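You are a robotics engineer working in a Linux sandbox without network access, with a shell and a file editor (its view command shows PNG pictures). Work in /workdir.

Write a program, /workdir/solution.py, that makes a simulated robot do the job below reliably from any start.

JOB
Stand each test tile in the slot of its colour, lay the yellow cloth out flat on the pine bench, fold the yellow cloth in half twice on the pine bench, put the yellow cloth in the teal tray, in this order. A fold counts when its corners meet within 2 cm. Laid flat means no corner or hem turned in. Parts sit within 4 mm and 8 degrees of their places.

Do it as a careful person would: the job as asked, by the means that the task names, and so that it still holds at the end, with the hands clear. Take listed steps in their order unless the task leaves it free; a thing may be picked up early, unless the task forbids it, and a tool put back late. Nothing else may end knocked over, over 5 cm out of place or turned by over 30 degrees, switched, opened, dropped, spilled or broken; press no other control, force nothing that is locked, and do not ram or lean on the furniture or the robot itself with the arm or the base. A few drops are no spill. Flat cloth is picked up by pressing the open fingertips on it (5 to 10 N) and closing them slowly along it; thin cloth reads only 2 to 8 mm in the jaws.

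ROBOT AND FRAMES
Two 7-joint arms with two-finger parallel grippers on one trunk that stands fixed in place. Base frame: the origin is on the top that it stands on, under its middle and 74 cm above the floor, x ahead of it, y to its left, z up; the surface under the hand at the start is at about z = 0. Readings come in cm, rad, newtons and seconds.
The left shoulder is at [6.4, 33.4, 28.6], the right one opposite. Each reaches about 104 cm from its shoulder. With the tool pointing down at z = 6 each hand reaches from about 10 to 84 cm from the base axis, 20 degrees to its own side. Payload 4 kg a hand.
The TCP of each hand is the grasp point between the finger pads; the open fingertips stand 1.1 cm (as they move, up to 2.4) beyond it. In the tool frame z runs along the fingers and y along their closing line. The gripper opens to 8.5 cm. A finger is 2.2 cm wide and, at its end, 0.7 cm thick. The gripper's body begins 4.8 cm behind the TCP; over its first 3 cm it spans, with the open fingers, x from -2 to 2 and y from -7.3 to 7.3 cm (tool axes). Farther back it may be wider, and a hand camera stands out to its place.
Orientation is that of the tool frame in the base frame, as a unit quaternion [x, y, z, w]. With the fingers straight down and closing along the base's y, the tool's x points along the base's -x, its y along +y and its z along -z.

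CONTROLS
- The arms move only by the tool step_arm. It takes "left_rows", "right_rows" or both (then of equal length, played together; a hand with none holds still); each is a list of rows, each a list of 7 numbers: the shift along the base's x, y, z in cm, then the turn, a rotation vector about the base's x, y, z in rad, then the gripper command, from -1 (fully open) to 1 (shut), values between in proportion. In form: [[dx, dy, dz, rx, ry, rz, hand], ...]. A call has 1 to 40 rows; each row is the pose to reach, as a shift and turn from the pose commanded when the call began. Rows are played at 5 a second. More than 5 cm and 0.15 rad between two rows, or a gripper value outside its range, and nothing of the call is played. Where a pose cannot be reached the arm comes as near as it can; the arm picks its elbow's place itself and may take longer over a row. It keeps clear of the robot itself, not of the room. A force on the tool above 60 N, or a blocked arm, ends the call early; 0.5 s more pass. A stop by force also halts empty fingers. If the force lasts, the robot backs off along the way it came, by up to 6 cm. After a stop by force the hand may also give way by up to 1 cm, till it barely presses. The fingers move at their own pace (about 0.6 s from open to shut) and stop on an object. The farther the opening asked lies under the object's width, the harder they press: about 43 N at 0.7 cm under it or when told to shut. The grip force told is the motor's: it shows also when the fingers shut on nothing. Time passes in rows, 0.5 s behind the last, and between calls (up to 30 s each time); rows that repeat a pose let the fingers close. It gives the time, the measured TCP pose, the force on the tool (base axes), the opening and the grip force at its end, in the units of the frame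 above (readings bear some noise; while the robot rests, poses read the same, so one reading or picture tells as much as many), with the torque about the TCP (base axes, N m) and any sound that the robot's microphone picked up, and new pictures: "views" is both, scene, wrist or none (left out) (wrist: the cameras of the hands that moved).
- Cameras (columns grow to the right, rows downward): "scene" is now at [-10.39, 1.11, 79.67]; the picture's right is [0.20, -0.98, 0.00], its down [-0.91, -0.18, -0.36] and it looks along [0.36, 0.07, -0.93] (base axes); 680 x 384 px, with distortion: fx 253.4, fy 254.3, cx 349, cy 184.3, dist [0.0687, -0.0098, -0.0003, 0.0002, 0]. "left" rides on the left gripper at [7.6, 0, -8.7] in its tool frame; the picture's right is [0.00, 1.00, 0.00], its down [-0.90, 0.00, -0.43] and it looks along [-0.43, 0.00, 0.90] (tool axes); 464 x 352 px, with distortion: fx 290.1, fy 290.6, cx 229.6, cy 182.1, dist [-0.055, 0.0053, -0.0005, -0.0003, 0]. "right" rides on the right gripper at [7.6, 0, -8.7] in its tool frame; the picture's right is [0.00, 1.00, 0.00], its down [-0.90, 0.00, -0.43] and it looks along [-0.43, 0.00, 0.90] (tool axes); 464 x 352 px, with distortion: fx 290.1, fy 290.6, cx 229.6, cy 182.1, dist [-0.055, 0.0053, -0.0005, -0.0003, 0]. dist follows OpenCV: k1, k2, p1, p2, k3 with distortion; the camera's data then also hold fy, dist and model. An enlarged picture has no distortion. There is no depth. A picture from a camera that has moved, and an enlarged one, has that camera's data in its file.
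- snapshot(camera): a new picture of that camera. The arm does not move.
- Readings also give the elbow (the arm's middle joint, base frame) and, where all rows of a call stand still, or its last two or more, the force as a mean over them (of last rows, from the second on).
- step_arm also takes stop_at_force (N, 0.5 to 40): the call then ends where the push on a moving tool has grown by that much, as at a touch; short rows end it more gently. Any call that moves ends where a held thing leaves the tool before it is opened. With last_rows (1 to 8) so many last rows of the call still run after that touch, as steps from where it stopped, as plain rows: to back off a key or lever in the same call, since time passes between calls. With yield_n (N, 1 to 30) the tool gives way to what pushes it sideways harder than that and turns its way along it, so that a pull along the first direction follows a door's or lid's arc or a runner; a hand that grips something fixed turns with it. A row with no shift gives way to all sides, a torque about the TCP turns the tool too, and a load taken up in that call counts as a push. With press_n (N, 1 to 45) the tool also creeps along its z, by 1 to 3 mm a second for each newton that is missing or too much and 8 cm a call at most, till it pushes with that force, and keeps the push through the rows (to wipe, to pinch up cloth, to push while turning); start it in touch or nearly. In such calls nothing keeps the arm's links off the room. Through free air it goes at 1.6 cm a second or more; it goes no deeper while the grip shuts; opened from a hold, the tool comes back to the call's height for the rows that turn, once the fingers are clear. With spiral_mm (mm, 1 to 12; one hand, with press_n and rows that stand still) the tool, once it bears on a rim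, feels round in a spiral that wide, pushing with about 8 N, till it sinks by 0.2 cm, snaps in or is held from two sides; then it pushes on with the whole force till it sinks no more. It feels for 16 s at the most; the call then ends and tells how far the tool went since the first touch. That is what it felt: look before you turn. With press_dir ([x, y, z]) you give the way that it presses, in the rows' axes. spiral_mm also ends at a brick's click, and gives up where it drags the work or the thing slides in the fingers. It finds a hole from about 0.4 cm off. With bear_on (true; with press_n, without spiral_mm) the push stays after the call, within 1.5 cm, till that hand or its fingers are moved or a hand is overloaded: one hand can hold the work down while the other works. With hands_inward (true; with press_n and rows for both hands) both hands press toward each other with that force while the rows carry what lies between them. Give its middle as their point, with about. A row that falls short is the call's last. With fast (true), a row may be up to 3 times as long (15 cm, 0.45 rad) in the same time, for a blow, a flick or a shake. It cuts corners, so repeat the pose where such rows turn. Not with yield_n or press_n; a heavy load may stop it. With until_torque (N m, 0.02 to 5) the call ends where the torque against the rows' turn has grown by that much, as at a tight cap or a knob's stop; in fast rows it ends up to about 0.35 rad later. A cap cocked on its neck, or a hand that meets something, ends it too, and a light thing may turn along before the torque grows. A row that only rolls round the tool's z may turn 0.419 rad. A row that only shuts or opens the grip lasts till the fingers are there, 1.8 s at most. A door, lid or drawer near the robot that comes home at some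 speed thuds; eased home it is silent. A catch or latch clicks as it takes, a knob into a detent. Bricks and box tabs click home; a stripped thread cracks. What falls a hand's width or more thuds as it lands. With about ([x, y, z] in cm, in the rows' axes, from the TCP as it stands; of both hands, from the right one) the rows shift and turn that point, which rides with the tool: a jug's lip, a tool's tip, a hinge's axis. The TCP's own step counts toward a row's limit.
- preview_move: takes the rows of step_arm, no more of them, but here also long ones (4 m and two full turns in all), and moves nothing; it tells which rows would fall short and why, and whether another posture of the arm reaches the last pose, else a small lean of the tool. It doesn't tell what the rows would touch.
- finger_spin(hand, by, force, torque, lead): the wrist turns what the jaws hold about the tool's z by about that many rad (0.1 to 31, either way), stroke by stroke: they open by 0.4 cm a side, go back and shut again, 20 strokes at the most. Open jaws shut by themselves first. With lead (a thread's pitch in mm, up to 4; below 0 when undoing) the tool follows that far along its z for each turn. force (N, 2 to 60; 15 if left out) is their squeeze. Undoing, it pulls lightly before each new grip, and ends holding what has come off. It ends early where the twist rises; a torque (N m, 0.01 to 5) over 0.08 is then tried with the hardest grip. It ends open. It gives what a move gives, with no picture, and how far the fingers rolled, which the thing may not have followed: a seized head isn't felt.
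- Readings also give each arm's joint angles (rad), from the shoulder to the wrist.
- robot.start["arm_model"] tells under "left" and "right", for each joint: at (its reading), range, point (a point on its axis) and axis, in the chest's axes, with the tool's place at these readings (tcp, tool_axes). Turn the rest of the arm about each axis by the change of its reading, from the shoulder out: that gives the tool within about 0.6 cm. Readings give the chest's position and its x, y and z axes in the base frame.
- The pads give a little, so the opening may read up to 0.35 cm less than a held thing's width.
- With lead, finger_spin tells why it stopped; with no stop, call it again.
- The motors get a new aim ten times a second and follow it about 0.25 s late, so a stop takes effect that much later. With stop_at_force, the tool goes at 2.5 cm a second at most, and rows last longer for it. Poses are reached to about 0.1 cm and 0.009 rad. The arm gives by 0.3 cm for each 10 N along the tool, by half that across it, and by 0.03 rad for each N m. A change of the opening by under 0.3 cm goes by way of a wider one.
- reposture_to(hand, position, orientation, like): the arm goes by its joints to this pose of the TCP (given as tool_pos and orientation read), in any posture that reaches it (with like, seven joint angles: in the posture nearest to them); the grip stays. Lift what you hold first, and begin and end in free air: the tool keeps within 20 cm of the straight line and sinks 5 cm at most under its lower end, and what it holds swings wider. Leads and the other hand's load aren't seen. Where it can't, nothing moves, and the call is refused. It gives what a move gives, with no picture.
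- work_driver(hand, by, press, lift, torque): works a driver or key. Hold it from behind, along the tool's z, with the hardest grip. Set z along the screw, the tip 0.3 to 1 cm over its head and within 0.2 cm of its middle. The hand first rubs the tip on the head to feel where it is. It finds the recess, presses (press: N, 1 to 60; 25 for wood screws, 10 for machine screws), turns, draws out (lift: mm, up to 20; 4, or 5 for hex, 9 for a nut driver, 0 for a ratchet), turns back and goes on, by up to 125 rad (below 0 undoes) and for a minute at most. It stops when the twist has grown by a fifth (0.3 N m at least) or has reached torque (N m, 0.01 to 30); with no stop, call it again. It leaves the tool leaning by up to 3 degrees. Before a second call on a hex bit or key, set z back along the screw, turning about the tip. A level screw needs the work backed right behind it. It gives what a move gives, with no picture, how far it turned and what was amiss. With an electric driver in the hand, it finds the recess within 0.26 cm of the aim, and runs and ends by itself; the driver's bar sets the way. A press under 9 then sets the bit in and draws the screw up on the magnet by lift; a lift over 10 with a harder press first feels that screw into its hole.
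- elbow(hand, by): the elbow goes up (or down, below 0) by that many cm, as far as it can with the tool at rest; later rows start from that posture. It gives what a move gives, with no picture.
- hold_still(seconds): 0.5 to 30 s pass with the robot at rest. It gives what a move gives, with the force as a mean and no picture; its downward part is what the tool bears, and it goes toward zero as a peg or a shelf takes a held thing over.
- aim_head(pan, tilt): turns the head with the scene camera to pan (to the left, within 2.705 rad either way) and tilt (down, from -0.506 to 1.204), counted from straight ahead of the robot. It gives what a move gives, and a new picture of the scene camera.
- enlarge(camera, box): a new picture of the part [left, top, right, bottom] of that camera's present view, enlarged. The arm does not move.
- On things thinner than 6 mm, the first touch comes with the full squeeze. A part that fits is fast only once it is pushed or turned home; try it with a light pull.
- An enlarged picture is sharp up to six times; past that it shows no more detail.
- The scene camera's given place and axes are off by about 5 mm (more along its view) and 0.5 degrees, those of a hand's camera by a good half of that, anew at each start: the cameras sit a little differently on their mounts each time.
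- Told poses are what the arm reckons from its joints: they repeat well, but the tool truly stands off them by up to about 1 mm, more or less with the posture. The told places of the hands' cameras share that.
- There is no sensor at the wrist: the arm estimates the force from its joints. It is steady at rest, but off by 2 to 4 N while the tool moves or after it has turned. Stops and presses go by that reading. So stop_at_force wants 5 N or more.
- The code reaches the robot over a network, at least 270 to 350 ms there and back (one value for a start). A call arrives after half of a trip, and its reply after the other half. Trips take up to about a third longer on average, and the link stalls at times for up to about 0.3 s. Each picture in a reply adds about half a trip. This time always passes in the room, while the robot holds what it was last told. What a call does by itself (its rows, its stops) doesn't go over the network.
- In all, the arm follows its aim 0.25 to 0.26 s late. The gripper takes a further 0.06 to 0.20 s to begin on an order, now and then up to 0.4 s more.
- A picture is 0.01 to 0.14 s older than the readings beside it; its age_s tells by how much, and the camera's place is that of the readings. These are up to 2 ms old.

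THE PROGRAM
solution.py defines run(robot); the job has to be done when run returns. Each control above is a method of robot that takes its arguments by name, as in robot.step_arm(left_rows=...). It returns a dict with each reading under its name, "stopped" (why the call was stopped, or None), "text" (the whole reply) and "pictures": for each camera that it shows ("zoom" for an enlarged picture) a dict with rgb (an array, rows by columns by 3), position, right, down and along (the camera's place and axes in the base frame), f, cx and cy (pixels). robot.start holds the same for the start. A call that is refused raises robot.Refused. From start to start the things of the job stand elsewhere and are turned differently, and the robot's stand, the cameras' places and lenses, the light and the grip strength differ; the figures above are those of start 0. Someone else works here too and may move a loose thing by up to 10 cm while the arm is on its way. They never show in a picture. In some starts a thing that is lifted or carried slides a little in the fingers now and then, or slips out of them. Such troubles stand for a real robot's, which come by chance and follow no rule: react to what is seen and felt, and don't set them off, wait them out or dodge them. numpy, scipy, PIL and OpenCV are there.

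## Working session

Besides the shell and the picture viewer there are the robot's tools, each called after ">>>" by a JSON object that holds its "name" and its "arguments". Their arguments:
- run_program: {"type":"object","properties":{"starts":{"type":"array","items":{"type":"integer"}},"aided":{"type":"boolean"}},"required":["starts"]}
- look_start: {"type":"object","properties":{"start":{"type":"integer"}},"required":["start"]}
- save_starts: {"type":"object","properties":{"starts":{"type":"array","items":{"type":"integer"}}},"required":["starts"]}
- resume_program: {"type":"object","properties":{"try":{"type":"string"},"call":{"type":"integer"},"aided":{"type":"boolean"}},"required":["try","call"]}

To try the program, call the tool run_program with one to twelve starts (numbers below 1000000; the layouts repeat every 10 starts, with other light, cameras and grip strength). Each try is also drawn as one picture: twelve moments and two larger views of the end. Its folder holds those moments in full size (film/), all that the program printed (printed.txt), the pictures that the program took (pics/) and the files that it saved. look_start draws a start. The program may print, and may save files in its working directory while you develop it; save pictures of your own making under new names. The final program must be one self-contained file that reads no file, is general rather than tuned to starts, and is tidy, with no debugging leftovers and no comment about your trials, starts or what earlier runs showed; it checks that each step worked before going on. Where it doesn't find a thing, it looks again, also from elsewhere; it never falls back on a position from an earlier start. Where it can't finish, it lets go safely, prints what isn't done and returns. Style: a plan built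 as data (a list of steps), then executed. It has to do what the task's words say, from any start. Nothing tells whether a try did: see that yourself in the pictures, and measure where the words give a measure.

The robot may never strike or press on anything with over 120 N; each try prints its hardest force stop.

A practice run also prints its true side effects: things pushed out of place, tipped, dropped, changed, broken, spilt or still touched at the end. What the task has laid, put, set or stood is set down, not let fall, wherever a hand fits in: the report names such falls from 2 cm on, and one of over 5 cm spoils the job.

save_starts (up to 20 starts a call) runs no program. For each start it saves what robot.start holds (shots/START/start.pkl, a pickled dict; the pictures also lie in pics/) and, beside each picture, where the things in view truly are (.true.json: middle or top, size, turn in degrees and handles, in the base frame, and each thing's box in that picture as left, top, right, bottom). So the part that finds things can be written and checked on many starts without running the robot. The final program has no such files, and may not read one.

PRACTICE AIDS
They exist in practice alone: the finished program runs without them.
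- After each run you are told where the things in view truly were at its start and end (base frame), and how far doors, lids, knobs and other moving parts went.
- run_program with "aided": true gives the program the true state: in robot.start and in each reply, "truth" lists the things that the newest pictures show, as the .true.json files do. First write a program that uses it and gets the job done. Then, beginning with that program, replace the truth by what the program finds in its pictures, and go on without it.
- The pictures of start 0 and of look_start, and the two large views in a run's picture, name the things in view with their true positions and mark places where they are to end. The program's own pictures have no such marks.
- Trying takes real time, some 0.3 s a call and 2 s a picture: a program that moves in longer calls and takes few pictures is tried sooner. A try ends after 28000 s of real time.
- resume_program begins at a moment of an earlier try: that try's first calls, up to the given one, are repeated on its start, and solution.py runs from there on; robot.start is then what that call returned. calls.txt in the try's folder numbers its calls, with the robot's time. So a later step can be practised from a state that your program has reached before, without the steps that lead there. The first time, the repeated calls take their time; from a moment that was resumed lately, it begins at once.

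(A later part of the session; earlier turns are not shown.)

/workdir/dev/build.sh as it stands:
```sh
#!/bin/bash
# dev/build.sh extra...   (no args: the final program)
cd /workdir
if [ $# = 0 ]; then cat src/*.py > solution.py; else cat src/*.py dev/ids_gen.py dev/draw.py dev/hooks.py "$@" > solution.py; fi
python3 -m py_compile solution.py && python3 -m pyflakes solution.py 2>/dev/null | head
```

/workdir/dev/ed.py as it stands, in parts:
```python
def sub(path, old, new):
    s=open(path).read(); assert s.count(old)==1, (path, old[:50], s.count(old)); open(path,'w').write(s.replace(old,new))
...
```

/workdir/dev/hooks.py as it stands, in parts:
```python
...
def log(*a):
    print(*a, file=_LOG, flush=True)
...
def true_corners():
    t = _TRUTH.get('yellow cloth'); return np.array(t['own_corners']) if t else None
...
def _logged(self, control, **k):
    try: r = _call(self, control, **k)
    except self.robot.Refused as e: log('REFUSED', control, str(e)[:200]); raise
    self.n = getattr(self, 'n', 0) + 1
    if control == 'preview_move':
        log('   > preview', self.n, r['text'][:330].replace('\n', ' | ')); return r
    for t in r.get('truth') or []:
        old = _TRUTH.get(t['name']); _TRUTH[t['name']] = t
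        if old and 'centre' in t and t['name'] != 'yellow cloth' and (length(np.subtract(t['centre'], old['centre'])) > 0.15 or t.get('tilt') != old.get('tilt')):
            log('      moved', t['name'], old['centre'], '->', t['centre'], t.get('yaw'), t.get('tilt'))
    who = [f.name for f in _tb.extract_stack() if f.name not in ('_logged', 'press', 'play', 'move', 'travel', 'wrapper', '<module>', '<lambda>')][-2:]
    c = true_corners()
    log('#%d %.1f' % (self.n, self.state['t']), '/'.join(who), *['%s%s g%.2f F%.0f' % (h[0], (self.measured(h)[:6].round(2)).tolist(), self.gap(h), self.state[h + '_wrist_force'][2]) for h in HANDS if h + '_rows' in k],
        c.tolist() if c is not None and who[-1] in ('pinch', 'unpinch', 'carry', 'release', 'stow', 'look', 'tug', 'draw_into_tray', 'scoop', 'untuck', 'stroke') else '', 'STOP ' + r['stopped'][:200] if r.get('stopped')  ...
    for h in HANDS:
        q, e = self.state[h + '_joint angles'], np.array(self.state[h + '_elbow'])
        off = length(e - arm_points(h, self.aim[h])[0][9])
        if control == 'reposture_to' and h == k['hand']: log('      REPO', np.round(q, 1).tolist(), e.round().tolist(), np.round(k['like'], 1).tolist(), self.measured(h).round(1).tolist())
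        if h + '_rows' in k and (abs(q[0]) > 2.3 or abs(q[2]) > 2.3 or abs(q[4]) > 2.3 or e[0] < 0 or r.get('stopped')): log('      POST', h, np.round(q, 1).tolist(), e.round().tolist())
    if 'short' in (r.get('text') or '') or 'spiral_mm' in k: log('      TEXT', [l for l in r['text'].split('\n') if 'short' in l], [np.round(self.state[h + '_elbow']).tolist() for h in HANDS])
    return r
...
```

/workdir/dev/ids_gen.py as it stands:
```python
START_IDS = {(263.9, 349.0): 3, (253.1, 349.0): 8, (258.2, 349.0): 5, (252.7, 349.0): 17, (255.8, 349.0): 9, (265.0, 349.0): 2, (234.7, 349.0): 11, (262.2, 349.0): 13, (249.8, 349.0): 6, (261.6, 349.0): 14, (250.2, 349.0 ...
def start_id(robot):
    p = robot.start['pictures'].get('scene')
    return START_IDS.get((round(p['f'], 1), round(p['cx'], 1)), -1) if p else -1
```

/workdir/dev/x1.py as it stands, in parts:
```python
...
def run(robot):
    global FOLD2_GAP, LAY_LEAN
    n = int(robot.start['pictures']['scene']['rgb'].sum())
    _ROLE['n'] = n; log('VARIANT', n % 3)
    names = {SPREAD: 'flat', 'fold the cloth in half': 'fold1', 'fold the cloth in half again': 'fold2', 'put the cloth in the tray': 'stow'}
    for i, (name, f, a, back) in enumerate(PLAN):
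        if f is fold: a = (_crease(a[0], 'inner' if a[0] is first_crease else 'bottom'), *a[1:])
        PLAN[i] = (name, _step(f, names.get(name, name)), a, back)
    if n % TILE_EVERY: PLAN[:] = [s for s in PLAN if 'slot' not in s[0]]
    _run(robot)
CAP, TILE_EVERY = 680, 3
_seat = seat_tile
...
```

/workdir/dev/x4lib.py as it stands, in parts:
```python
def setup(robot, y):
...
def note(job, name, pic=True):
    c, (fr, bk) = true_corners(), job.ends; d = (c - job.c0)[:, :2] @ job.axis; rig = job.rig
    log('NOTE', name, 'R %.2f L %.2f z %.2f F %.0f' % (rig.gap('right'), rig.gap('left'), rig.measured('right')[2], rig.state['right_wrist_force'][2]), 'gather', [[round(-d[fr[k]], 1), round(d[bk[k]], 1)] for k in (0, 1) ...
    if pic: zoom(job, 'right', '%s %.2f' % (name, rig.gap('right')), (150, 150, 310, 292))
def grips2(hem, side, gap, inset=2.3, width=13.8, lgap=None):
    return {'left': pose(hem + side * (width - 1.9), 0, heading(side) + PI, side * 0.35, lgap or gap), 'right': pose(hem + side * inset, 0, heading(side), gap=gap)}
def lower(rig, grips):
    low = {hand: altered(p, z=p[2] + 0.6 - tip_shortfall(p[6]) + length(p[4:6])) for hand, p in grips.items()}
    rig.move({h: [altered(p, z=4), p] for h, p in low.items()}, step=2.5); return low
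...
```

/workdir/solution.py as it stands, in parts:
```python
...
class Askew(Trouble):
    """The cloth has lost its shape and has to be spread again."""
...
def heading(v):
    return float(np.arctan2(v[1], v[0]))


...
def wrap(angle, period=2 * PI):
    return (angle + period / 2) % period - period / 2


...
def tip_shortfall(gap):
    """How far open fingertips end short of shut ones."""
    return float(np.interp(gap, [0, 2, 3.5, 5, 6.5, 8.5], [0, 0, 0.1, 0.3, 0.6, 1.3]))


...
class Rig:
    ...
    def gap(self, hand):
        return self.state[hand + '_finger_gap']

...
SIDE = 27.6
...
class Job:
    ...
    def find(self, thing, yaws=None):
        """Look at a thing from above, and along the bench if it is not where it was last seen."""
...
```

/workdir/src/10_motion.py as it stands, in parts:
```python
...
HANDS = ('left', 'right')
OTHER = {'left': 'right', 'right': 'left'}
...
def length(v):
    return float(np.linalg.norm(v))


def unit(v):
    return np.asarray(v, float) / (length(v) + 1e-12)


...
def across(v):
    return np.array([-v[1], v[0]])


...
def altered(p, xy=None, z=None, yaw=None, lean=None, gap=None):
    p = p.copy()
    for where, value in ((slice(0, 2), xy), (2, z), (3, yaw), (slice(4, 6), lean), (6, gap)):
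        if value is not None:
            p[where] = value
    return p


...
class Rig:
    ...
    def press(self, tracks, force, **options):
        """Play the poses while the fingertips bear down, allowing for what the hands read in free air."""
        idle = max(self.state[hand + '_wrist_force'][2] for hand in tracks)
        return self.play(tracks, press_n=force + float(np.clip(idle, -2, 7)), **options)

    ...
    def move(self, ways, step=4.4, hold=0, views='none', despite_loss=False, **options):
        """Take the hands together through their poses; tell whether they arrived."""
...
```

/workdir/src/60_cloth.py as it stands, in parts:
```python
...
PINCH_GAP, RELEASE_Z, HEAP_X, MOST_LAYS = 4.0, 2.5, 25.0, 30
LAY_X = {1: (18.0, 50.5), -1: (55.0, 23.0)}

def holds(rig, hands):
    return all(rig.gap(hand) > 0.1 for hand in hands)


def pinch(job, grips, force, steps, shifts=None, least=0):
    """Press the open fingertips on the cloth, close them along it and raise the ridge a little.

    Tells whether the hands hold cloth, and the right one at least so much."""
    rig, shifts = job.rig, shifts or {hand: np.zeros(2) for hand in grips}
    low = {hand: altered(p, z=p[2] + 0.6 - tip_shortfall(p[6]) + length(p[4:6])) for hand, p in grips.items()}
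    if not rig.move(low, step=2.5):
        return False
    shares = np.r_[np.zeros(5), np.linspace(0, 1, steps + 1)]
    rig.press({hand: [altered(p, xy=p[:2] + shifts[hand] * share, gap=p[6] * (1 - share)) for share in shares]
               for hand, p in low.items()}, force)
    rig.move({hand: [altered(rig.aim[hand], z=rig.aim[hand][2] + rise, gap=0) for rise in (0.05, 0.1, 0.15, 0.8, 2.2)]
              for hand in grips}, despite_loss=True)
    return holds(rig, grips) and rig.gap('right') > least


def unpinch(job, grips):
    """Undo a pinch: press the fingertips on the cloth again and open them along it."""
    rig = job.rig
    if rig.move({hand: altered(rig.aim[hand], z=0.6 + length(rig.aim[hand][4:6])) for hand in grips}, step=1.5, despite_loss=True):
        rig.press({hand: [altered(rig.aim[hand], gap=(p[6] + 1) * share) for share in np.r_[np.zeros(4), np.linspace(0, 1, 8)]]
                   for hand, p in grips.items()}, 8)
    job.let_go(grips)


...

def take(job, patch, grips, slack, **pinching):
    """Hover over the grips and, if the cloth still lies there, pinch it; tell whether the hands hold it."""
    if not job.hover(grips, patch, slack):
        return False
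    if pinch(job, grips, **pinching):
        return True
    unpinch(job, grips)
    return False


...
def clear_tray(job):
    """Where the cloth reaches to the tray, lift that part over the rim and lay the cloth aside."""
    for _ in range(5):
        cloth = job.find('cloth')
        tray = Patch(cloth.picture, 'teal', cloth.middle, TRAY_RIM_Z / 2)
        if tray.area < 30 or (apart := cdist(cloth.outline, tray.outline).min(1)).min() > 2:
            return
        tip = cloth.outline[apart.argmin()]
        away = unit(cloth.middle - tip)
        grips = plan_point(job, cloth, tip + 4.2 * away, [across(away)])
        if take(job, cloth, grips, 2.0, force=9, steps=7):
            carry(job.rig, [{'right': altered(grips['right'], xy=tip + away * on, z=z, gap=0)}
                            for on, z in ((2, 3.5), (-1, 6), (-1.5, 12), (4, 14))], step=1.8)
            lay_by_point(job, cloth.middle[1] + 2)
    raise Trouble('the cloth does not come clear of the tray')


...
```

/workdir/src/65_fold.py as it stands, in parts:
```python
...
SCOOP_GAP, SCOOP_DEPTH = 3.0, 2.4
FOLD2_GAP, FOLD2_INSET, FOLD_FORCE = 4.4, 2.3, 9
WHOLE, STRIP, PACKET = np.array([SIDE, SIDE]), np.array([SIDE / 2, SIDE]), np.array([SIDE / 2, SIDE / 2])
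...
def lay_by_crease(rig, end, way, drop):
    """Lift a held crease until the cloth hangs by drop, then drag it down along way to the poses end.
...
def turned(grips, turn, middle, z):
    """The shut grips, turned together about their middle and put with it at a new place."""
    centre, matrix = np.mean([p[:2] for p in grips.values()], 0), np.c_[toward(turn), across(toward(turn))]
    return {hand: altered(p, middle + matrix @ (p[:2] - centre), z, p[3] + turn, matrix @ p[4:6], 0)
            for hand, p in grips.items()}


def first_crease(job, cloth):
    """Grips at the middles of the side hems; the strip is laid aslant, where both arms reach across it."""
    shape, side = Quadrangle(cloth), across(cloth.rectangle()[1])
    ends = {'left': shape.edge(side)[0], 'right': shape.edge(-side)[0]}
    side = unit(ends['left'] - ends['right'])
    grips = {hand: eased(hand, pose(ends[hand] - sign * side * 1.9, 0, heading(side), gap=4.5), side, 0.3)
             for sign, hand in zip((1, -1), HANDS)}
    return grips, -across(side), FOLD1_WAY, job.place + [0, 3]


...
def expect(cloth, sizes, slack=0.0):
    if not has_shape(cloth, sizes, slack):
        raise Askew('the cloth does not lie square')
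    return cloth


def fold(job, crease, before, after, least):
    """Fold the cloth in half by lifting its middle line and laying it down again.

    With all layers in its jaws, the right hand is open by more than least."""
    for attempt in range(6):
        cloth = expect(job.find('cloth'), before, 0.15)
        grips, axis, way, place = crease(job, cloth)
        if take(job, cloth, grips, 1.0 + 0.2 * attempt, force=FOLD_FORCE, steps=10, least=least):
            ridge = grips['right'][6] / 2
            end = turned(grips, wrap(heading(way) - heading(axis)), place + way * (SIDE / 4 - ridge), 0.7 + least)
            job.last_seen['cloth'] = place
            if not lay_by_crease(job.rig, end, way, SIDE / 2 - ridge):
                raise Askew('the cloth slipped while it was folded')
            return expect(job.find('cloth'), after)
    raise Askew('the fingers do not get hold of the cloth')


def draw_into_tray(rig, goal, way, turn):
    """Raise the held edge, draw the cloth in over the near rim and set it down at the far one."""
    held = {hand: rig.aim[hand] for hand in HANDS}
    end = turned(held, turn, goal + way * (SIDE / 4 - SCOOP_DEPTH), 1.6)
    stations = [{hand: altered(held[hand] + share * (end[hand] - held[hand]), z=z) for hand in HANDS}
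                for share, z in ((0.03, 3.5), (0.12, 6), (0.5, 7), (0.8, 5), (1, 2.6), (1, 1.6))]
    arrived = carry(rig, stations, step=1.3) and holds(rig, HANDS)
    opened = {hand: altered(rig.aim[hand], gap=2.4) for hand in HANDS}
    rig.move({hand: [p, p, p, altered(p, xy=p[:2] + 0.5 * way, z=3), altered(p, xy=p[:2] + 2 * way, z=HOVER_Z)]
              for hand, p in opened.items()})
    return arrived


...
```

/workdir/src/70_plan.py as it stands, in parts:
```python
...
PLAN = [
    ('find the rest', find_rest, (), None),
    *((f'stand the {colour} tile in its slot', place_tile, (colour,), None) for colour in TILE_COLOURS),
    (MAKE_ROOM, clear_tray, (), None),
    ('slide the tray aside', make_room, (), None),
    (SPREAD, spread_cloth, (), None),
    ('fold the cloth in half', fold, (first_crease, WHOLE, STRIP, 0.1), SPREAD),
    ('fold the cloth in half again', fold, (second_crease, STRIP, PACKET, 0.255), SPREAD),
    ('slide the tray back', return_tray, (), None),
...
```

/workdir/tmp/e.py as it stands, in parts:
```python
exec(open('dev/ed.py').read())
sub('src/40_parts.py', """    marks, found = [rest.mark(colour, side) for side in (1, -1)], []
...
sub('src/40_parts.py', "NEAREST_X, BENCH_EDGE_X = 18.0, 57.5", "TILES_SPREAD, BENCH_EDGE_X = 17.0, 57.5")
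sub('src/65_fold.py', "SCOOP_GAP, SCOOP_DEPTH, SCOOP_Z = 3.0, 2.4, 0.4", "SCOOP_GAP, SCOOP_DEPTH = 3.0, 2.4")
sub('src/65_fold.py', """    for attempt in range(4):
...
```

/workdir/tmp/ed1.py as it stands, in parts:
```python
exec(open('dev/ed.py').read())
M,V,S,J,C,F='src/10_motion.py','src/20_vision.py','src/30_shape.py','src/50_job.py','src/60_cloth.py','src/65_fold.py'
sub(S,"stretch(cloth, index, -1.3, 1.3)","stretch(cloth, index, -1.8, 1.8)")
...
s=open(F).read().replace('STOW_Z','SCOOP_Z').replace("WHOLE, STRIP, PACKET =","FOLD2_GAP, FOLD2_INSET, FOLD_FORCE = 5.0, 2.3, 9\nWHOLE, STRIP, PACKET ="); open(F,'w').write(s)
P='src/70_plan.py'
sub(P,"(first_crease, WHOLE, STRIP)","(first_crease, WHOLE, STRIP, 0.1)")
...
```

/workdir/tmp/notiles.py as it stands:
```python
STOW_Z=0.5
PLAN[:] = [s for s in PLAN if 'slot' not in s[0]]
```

View /workdir/runs/042_start58/shots.png

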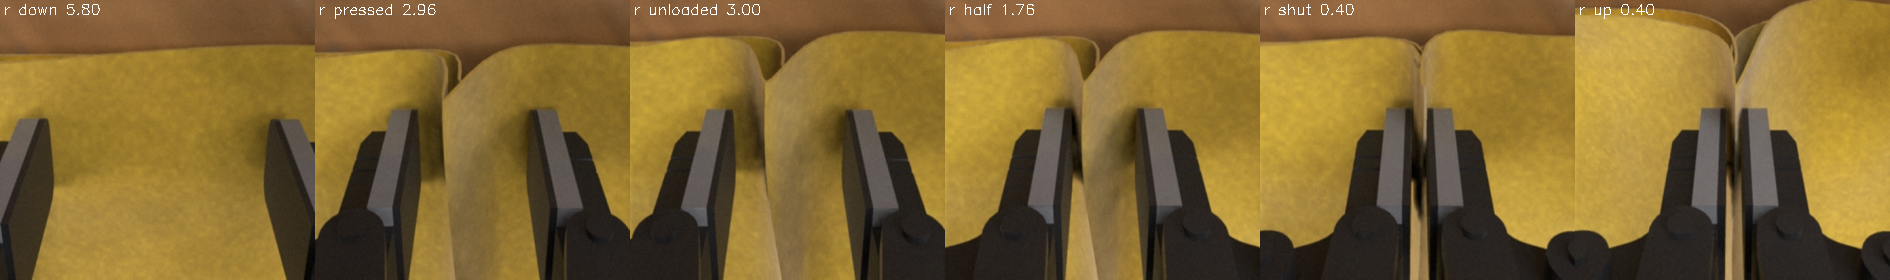

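```bash
cd /workdir; grep "^#" runs/042_start58/log.txt | cut -c1-260 | sed -n 8,13p; cat >> dev/x4lib.py <<'E'
def rebase(job): job.c0 = true_corners()
def two_stage(job, grips, name, force=8, mid=3.0, first=None):
    rig = job.rig; low = lower(rig, grips); rebase(job); z = {h: 0.55 + length(p[4:6]) for h, p in low.items()}
    for hands in ([first], [OTHER[first]]) if first else (HANDS,):
        rig.press({h: [altered(low[h], gap=g) for g in [low[h][6]] * 5 + list(np.linspace(low[h][6], mid, 8)[1:])] for h in hands}, force, press_dir=[0, 0, -1])
        note(job, name + ' pressed', pic=len(hands) == 2 or hands[0] != first)
    rig.move({h: [altered(rig.aim[h], z=z[h] + up, gap=g) for up, g in ((0, mid), (0.01, mid), (0.02, 2.4), (0.03, 1.8), (0.04, 1.2), (0.05, 0.6), (0.06, 0), (0.08, 0), (0.12, 0), (0.2, 0), (0.8, 0), (2.2, 0))] for h in HANDS}, despite_loss=True)
    note(job, name + ' up')
def drop(job):
    rig = job.rig; rig.move({h: [altered(rig.aim[h], z=z + length(rig.aim[h][4:6]), gap=g) for z, g in ((0.7, 0), (0.72, 2.5), (0.75, 2.5), (4, 2.5))] for h in HANDS}, despite_loss=True)
def row_at(job, row):
    c = true_corners()[:, :2]; fr, bk = job.ends; f, b = c[fr].mean(0), c[bk].mean(0); axis = unit(f - b)
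    return (f - axis * (6 - row) * 2.28 if row > 0 else b + axis * (6 + row) * 2.28), across(axis)
E
cat > dev/x4.py <<'E'
def run(robot):
    job, hem, side, axis = setup(robot, -26); rig = job.rig
    for row in (3, -3):
        hem, side = row_at(job, row); two_stage(job, grips2(hem, side, 5.8), 'r%d' % row); drop(job)
    c = true_corners()[:, :2]; two_stage(job, grips2(c.mean(0) + 0.4 * axis, side, 5.8), 'r0')
E
sed -i 's/\[\[round(-d\[fr\[k\]\], 1), round(d\[bk\[k\]\], 1)\] for k in (0, 1)\]/np.round([[-d[fr[k]], d[bk[k]]] for k in (0, 1)], 1).tolist()/' dev/x4lib.py; dev/build.sh dev/xlib.py dev/x4lib.py dev/x4.py
```

```text
#8 365.1 _run_code/run l[43.9, -22.39, 0.93, 4.01, 0.23, 0.27] g1.84 F0 r[37.7, -29.63, 0.6, 0.87, -0.0, 0.0] g1.76 F3  
#9 365.1 note/zoom  
#10 382.3 _run_code/run l[43.9, -22.39, 0.93, 4.01, 0.23, 0.27] g0.24 F1 r[37.7, -29.63, 0.61, 0.87, -0.0, 0.0] g0.40 F3  
#11 382.3 note/zoom  
#12 384.1 _run_code/run l[43.9, -22.41, 3.41, 4.01, 0.23, 0.27] g0.24 F2 r[37.71, -29.57, 3.05, 0.87, -0.0, 0.0] g0.40 F2  
#13 384.1 note/zoom  
```

>>> {"name": "resume_program", "arguments": {"try": "040_start58", "call": 103, "aided": true}}

```text
start 58: the program ran to its end; ended at 435 s after 19 calls; force stops 0; side effects: polish cloth is still touched; picture: runs/043_start58/film.png
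truly, at the start (base frame, cm): curing rest middle [38.5, -77.0, 2.3], turned 88.0 degrees; green test tile middle [35.3, -90.0, 3.9], turned 88.0 degrees; red test tile middle [46.5, -90.3, 3.9], turned 88.0 degrees; cream test tile middle [29.7, -89.8, 3.9], turned 88.0 degrees; blue test tile middle [40.9, -90.1, 3.9], turned 88.0 degrees; yellow cloth middle [23.9, -29.1, 1.7], its own corners [[25.1, -27.3, 1.4], [36.5, -29.5, 0.9], [19.9, -35.1, 0.1], [12.4, -24.5, 0.1]], 28% lying open; pine bench top [17.0, -39.2, 0.0], turned -90.0 degrees; linen tray top [45.9, -34.2, 0.4], turned 93.0 degrees; curing leaflet middle [3.4, -68.5, 13.3], turned 105.0 degrees; blue work shorts middle [40.1, 1.9, 3.4], its own corners (two of the hem, then the upper outer ends) [[44.7, 0.9, 0.1], [43.8, 13.8, 0.1], [33.4, 13.7, 0.6], [30.8, -1.1, 0.2]], the middle of its top edge [38.1, 9.5, 0.1], 18% lying open; curing board middle [38.3, -83.0, 0.5], turned 88.0 degrees
truly, at the end (base frame, cm): curing rest middle [38.5, -77.0, 2.3], turned 88.0 degrees; green test tile middle [35.3, -90.0, 3.9], turned 88.0 degrees; red test tile middle [46.5, -90.3, 3.9], turned 88.0 degrees; cream test tile middle [29.7, -89.8, 3.9], turned 88.0 degrees; blue test tile middle [40.9, -90.1, 3.9], turned 88.0 degrees; yellow cloth middle [40.7, -27.1, 1.1], its own corners [[42.5, -38.5, 0.2], [42.4, -38.3, 0.1], [28.3, -25.4, 0.2], [29.6, -26.2, 0.2]], 39% lying open; pine bench top [17.0, -39.2, 0.0], turned -90.0 degrees; linen tray top [45.6, -58.6, 0.4], turned 90.0 degrees; blue work shorts middle [40.3, 2.0, 3.3], its own corners (two of the hem, then the upper outer ends) [[44.7, 0.9, 0.1], [43.8, 13.9, 0.1], [33.3, 13.7, 0.6], [30.8, -1.1, 0.2]], the middle of its top edge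 [38.1, 9.5, 0.1], 18% lying open; teal tray middle [45.6, -58.6, 1.3], turned 90.0 degrees
```

```bash
cd /workdir; grep NOTE runs/043_start58/log.txt; grep "^#" runs/043_start58/log.txt | cut -c1-40 | tr '\n' ' '
```

```text
NOTE r3 pressed R 3.00 L 3.00 z 0.12 F 13 gather [[1.3, 1.4], [1.3, 1.3]] t 359.9
NOTE r3 up R 1.24 L 0.24 z 2.76 F 2 gather [[2.0, 2.1], [2.9, 2.7]] t 371.0
NOTE r-3 pressed R 3.08 L 3.00 z 0.15 F 13 gather [[-0.3, 1.4], [-0.3, 1.3]] t 379.2
NOTE r-3 up R 0.28 L 0.32 z 2.69 F 4 gather [[-0.2, 3.9], [-0.5, 3.8]] t 399.7
NOTE r0 pressed R 2.92 L 3.04 z 0.13 F 11 gather [[1.5, 0.0], [1.5, 0.1]] t 409.5
NOTE r0 up R 0.36 L 0.24 z 2.78 F 3 gather [[2.9, -0.3], [3.1, -0.1]] t 434.0
#1 356.4 two_stage/lower l[48.91, -26.53 #2 359.9 run/two_stage l[48.85, -26.76,  #3 359.9 note/zoom   #4 362.2 run/two_stage l[48.82, -26.67,  #5 371.0 run/two_stage l[48.85, -26.75,  #6 371.0 note/zoom   #7 373.5 run/drop l[48.87, -26.83, 4.38, #8 375.8 two_stage/lower l[40.44, -19.71 #9 379.2 run/two_stage l[40.94, -20.06,  #10 379.2 note/zoom   #11 399.7 run/two_stage l[40.59, -19.76, #12 399.7 note/zoom   #13 403.0 run/drop l[40.66, -19.82, 4.38 #14 404.8 two_stage/lower l[45.32, -23.8 #15 409.5 run/two_stage l[45.63, -24.25, #16 409.5 note/zoom   #17 411.5 run/two_stage l[45.32, -23.96, #18 434.0 run/two_stage l[45.57, -24.25, #19 434.0 note/zoom   
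```

View /workdir/runs/043_start58/shots.png

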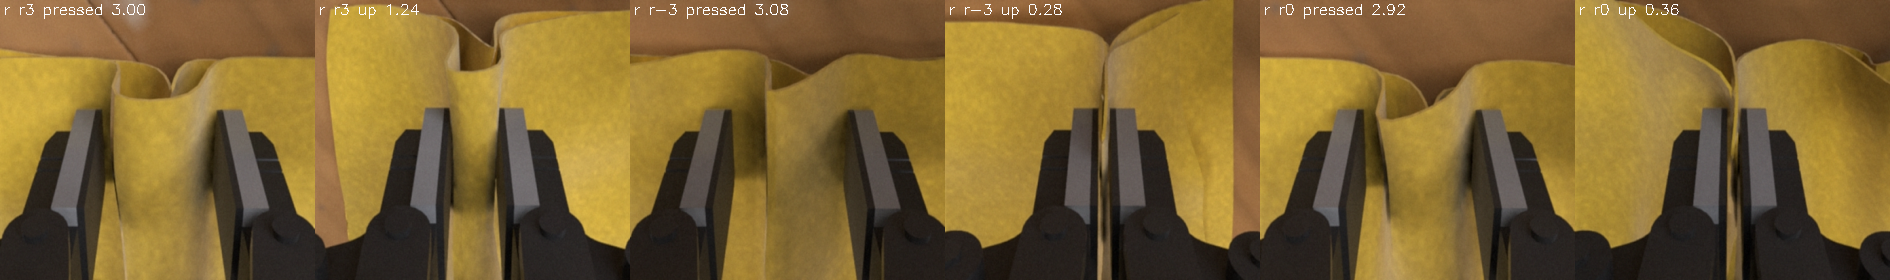

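```bash
cd /workdir; cat > tmp/e1.py <<'E'
exec(open('dev/ed.py').read())
s=open('src/60_cloth.py').read()
a=s.index('def pinch('); b=s.index('def unpinch(')
s=s[:a]+'''def gather(rig, grips, force, steps, until=0.0, shifts=None, **options):
    """Press the open fingertips on the cloth and close them along it, so that a ridge stands up between them."""
    shifts = shifts or {hand: np.zeros(2) for hand in grips}
    low = {hand: altered(p, z=p[2] + 0.6 - tip_shortfall(p[6]) + length(p[4:6])) for hand, p in grips.items()}
    if not rig.move(low, step=2.5):
        return False
    shares = np.r_[np.zeros(5), np.linspace(0, 1, steps + 1)]
    rig.press({hand: [altered(p, xy=p[:2] + shifts[hand] * share, gap=p[6] + (until - p[6]) * share) for share in shares]
               for hand, p in low.items()}, force, **options)
    return True


def raise_ridge(rig, hands):
    """Lift the shut fingers a little; tell whether they hold cloth."""
    rig.move({hand: [altered(rig.aim[hand], z=rig.aim[hand][2] + rise, gap=0) for rise in (0.05, 0.1, 0.15, 0.8, 2.2)]
              for hand in hands}, despite_loss=True)
    return holds(rig, hands)


def pinch(rig, grips, force=9, steps=10, shifts=None):
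    return gather(rig, grips, force, steps, shifts=shifts) and raise_ridge(rig, grips)


def pinch_layers(rig, grips):
    """Pinch two layers: gather them half way, then shut without bearing down, so that their ridges nest.

    The right hand is at the open side; its opening tells whether it holds both ridges, unpleated."""
    if not gather(rig, grips, 8, 7, until=3.0, press_dir=[0, 0, -1]):
        return False
    rig.move({hand: [altered(rig.aim[hand], z=0.55 + length(p[4:6]), gap=gap) for gap in (3.0, 2.3, 1.6, 0.9, 0)]
              for hand, p in grips.items()}, despite_loss=True)
    return raise_ridge(rig, grips) and BOTH_LAYERS[0] < rig.gap('right') < BOTH_LAYERS[1]


'''+s[b:]
s=s.replace("def take(job, patch, grips, slack, **pinching):","def take(job, patch, grips, slack, grasp=pinch, **options):").replace("    if pinch(job, grips, **pinching):","    if grasp(job.rig, grips, **options):")
s=s.replace("LAY_X = {","BOTH_LAYERS = (0.255, 0.75)\nLAY_X = {")
s=s.replace("take(job, cloth, grips, 2.0, force=9, steps=7)","take(job, cloth, grips, 2.0, steps=7)")
open('src/60_cloth.py','w').write(s)
s=open('src/65_fold.py').read()
a=s.index('def fold('); b=s.index('def draw_into_tray(')
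s=s[:a]+'''def fold(job, crease, grasp, before, after, lay_z):
    """Fold the cloth in half by lifting its middle line and laying it down again."""
    for attempt in range(7):
        cloth = expect(job.find('cloth'), before, 0.15)
        grips, axis, way, place = crease(job, cloth)
        if take(job, cloth, grips, 1.0 + 0.2 * attempt, grasp):
            end = turned(grips, wrap(heading(way) - heading(axis)), place + way * (SIDE / 4 - RIDGE), lay_z)
            job.last_seen['cloth'] = place
            if not lay_by_crease(job.rig, end, way, SIDE / 2 - RIDGE):
                raise Askew('the cloth slipped while it was folded')
            return expect(job.find('cloth'), after)
    raise Askew('the fingers do not get hold of the cloth')


'''+s[b:]
s=s.replace("FOLD2_GAP, FOLD2_INSET, FOLD_FORCE = 4.4, 2.3, 9","FOLD1_GAP, FOLD2_GAP, FOLD2_INSET, RIDGE = 4.5, 5.4, 2.3, 2.2").replace("heading(side), gap=4.5)","heading(side), gap=FOLD1_GAP)")
open('src/65_fold.py','w').write(s)
sub('src/70_plan.py',"(first_crease, WHOLE, STRIP, 0.1)","(first_crease, pinch, WHOLE, STRIP, 0.8)")
sub('src/70_plan.py',"(second_crease, STRIP, PACKET, 0.255)","(second_crease, pinch_layers, STRIP, PACKET, 0.95)")
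s=open('dev/x1.py').read()
s=s[:s.index('CAP, TILE_EVERY')]+'CAP = 600\n'
s=s.replace("    if n % TILE_EVERY: PLAN[:]","    FOLD2_GAP = (5.2, 5.6)[n % 2]; log('GAP', FOLD2_GAP)\n    PLAN[:]")
open('dev/x1.py','w').write(s)
sub('dev/hooks.py',"('pinch', 'unpinch',","('gather', 'raise_ridge', 'pinch_layers', 'pinch', 'unpinch',")
E
cp dev/x1.py dev/x1_drops.py; python3 tmp/e1.py; grep -n "pinch(" src/*.py; cat src/*.py tmp/notiles.py > solution.py; python3 dev/mock.py 0 2>&1 | tail -5; dev/build.sh dev/x1.py; tail -22 solution.py
```

```text
src/60_cloth.py:31:def pinch(rig, grips, force=9, steps=10, shifts=None):
src/60_cloth.py:46:def unpinch(job, grips):
src/60_cloth.py:74:    unpinch(job, grips)
REACH right 25.2 [ 22. -24.   3.] ['play', 'move', 'set_down', 'lay_by_hold']
The job is done.
done 431.79999999999995 [ 47.39972067 -14.90000085]
            if name == 'fold1': log('RES fold1', t, roles(name, FOLD1_WAY), cloth_text()[:40])
            if name == 'fold2': log('RES fold2', t, roles(name, AHEAD))
            if name == 'stow': log('RES stow', t, roles(name, AHEAD), 'corners off tray middle', (true_corners()[:, :2].mean(0) - _TRUTH['teal tray']['centre'][:2]).round(1))
    return g
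_f2 = Job.find
def _capped(self, *a):
    if self.rig.state['t'] > CAP: raise Trouble('time cap')
    return _f2(self, *a)
Job.find = _capped
_run = run
def run(robot):
    global FOLD2_GAP, LAY_LEAN
    n = int(robot.start['pictures']['scene']['rgb'].sum())
    _ROLE['n'] = n; log('VARIANT', n % 3)
    names = {SPREAD: 'flat', 'fold the cloth in half': 'fold1', 'fold the cloth in half again': 'fold2', 'put the cloth in the tray': 'stow'}
    for i, (name, f, a, back) in enumerate(PLAN):
        if f is fold: a = (_crease(a[0], 'inner' if a[0] is first_crease else 'bottom'), *a[1:])
        PLAN[i] = (name, _step(f, names.get(name, name)), a, back)
    FOLD2_GAP = (5.2, 5.6)[n % 2]; log('GAP', FOLD2_GAP)
    PLAN[:] = [s for s in PLAN if 'slot' not in s[0]]
    _run(robot)
CAP = 600
```

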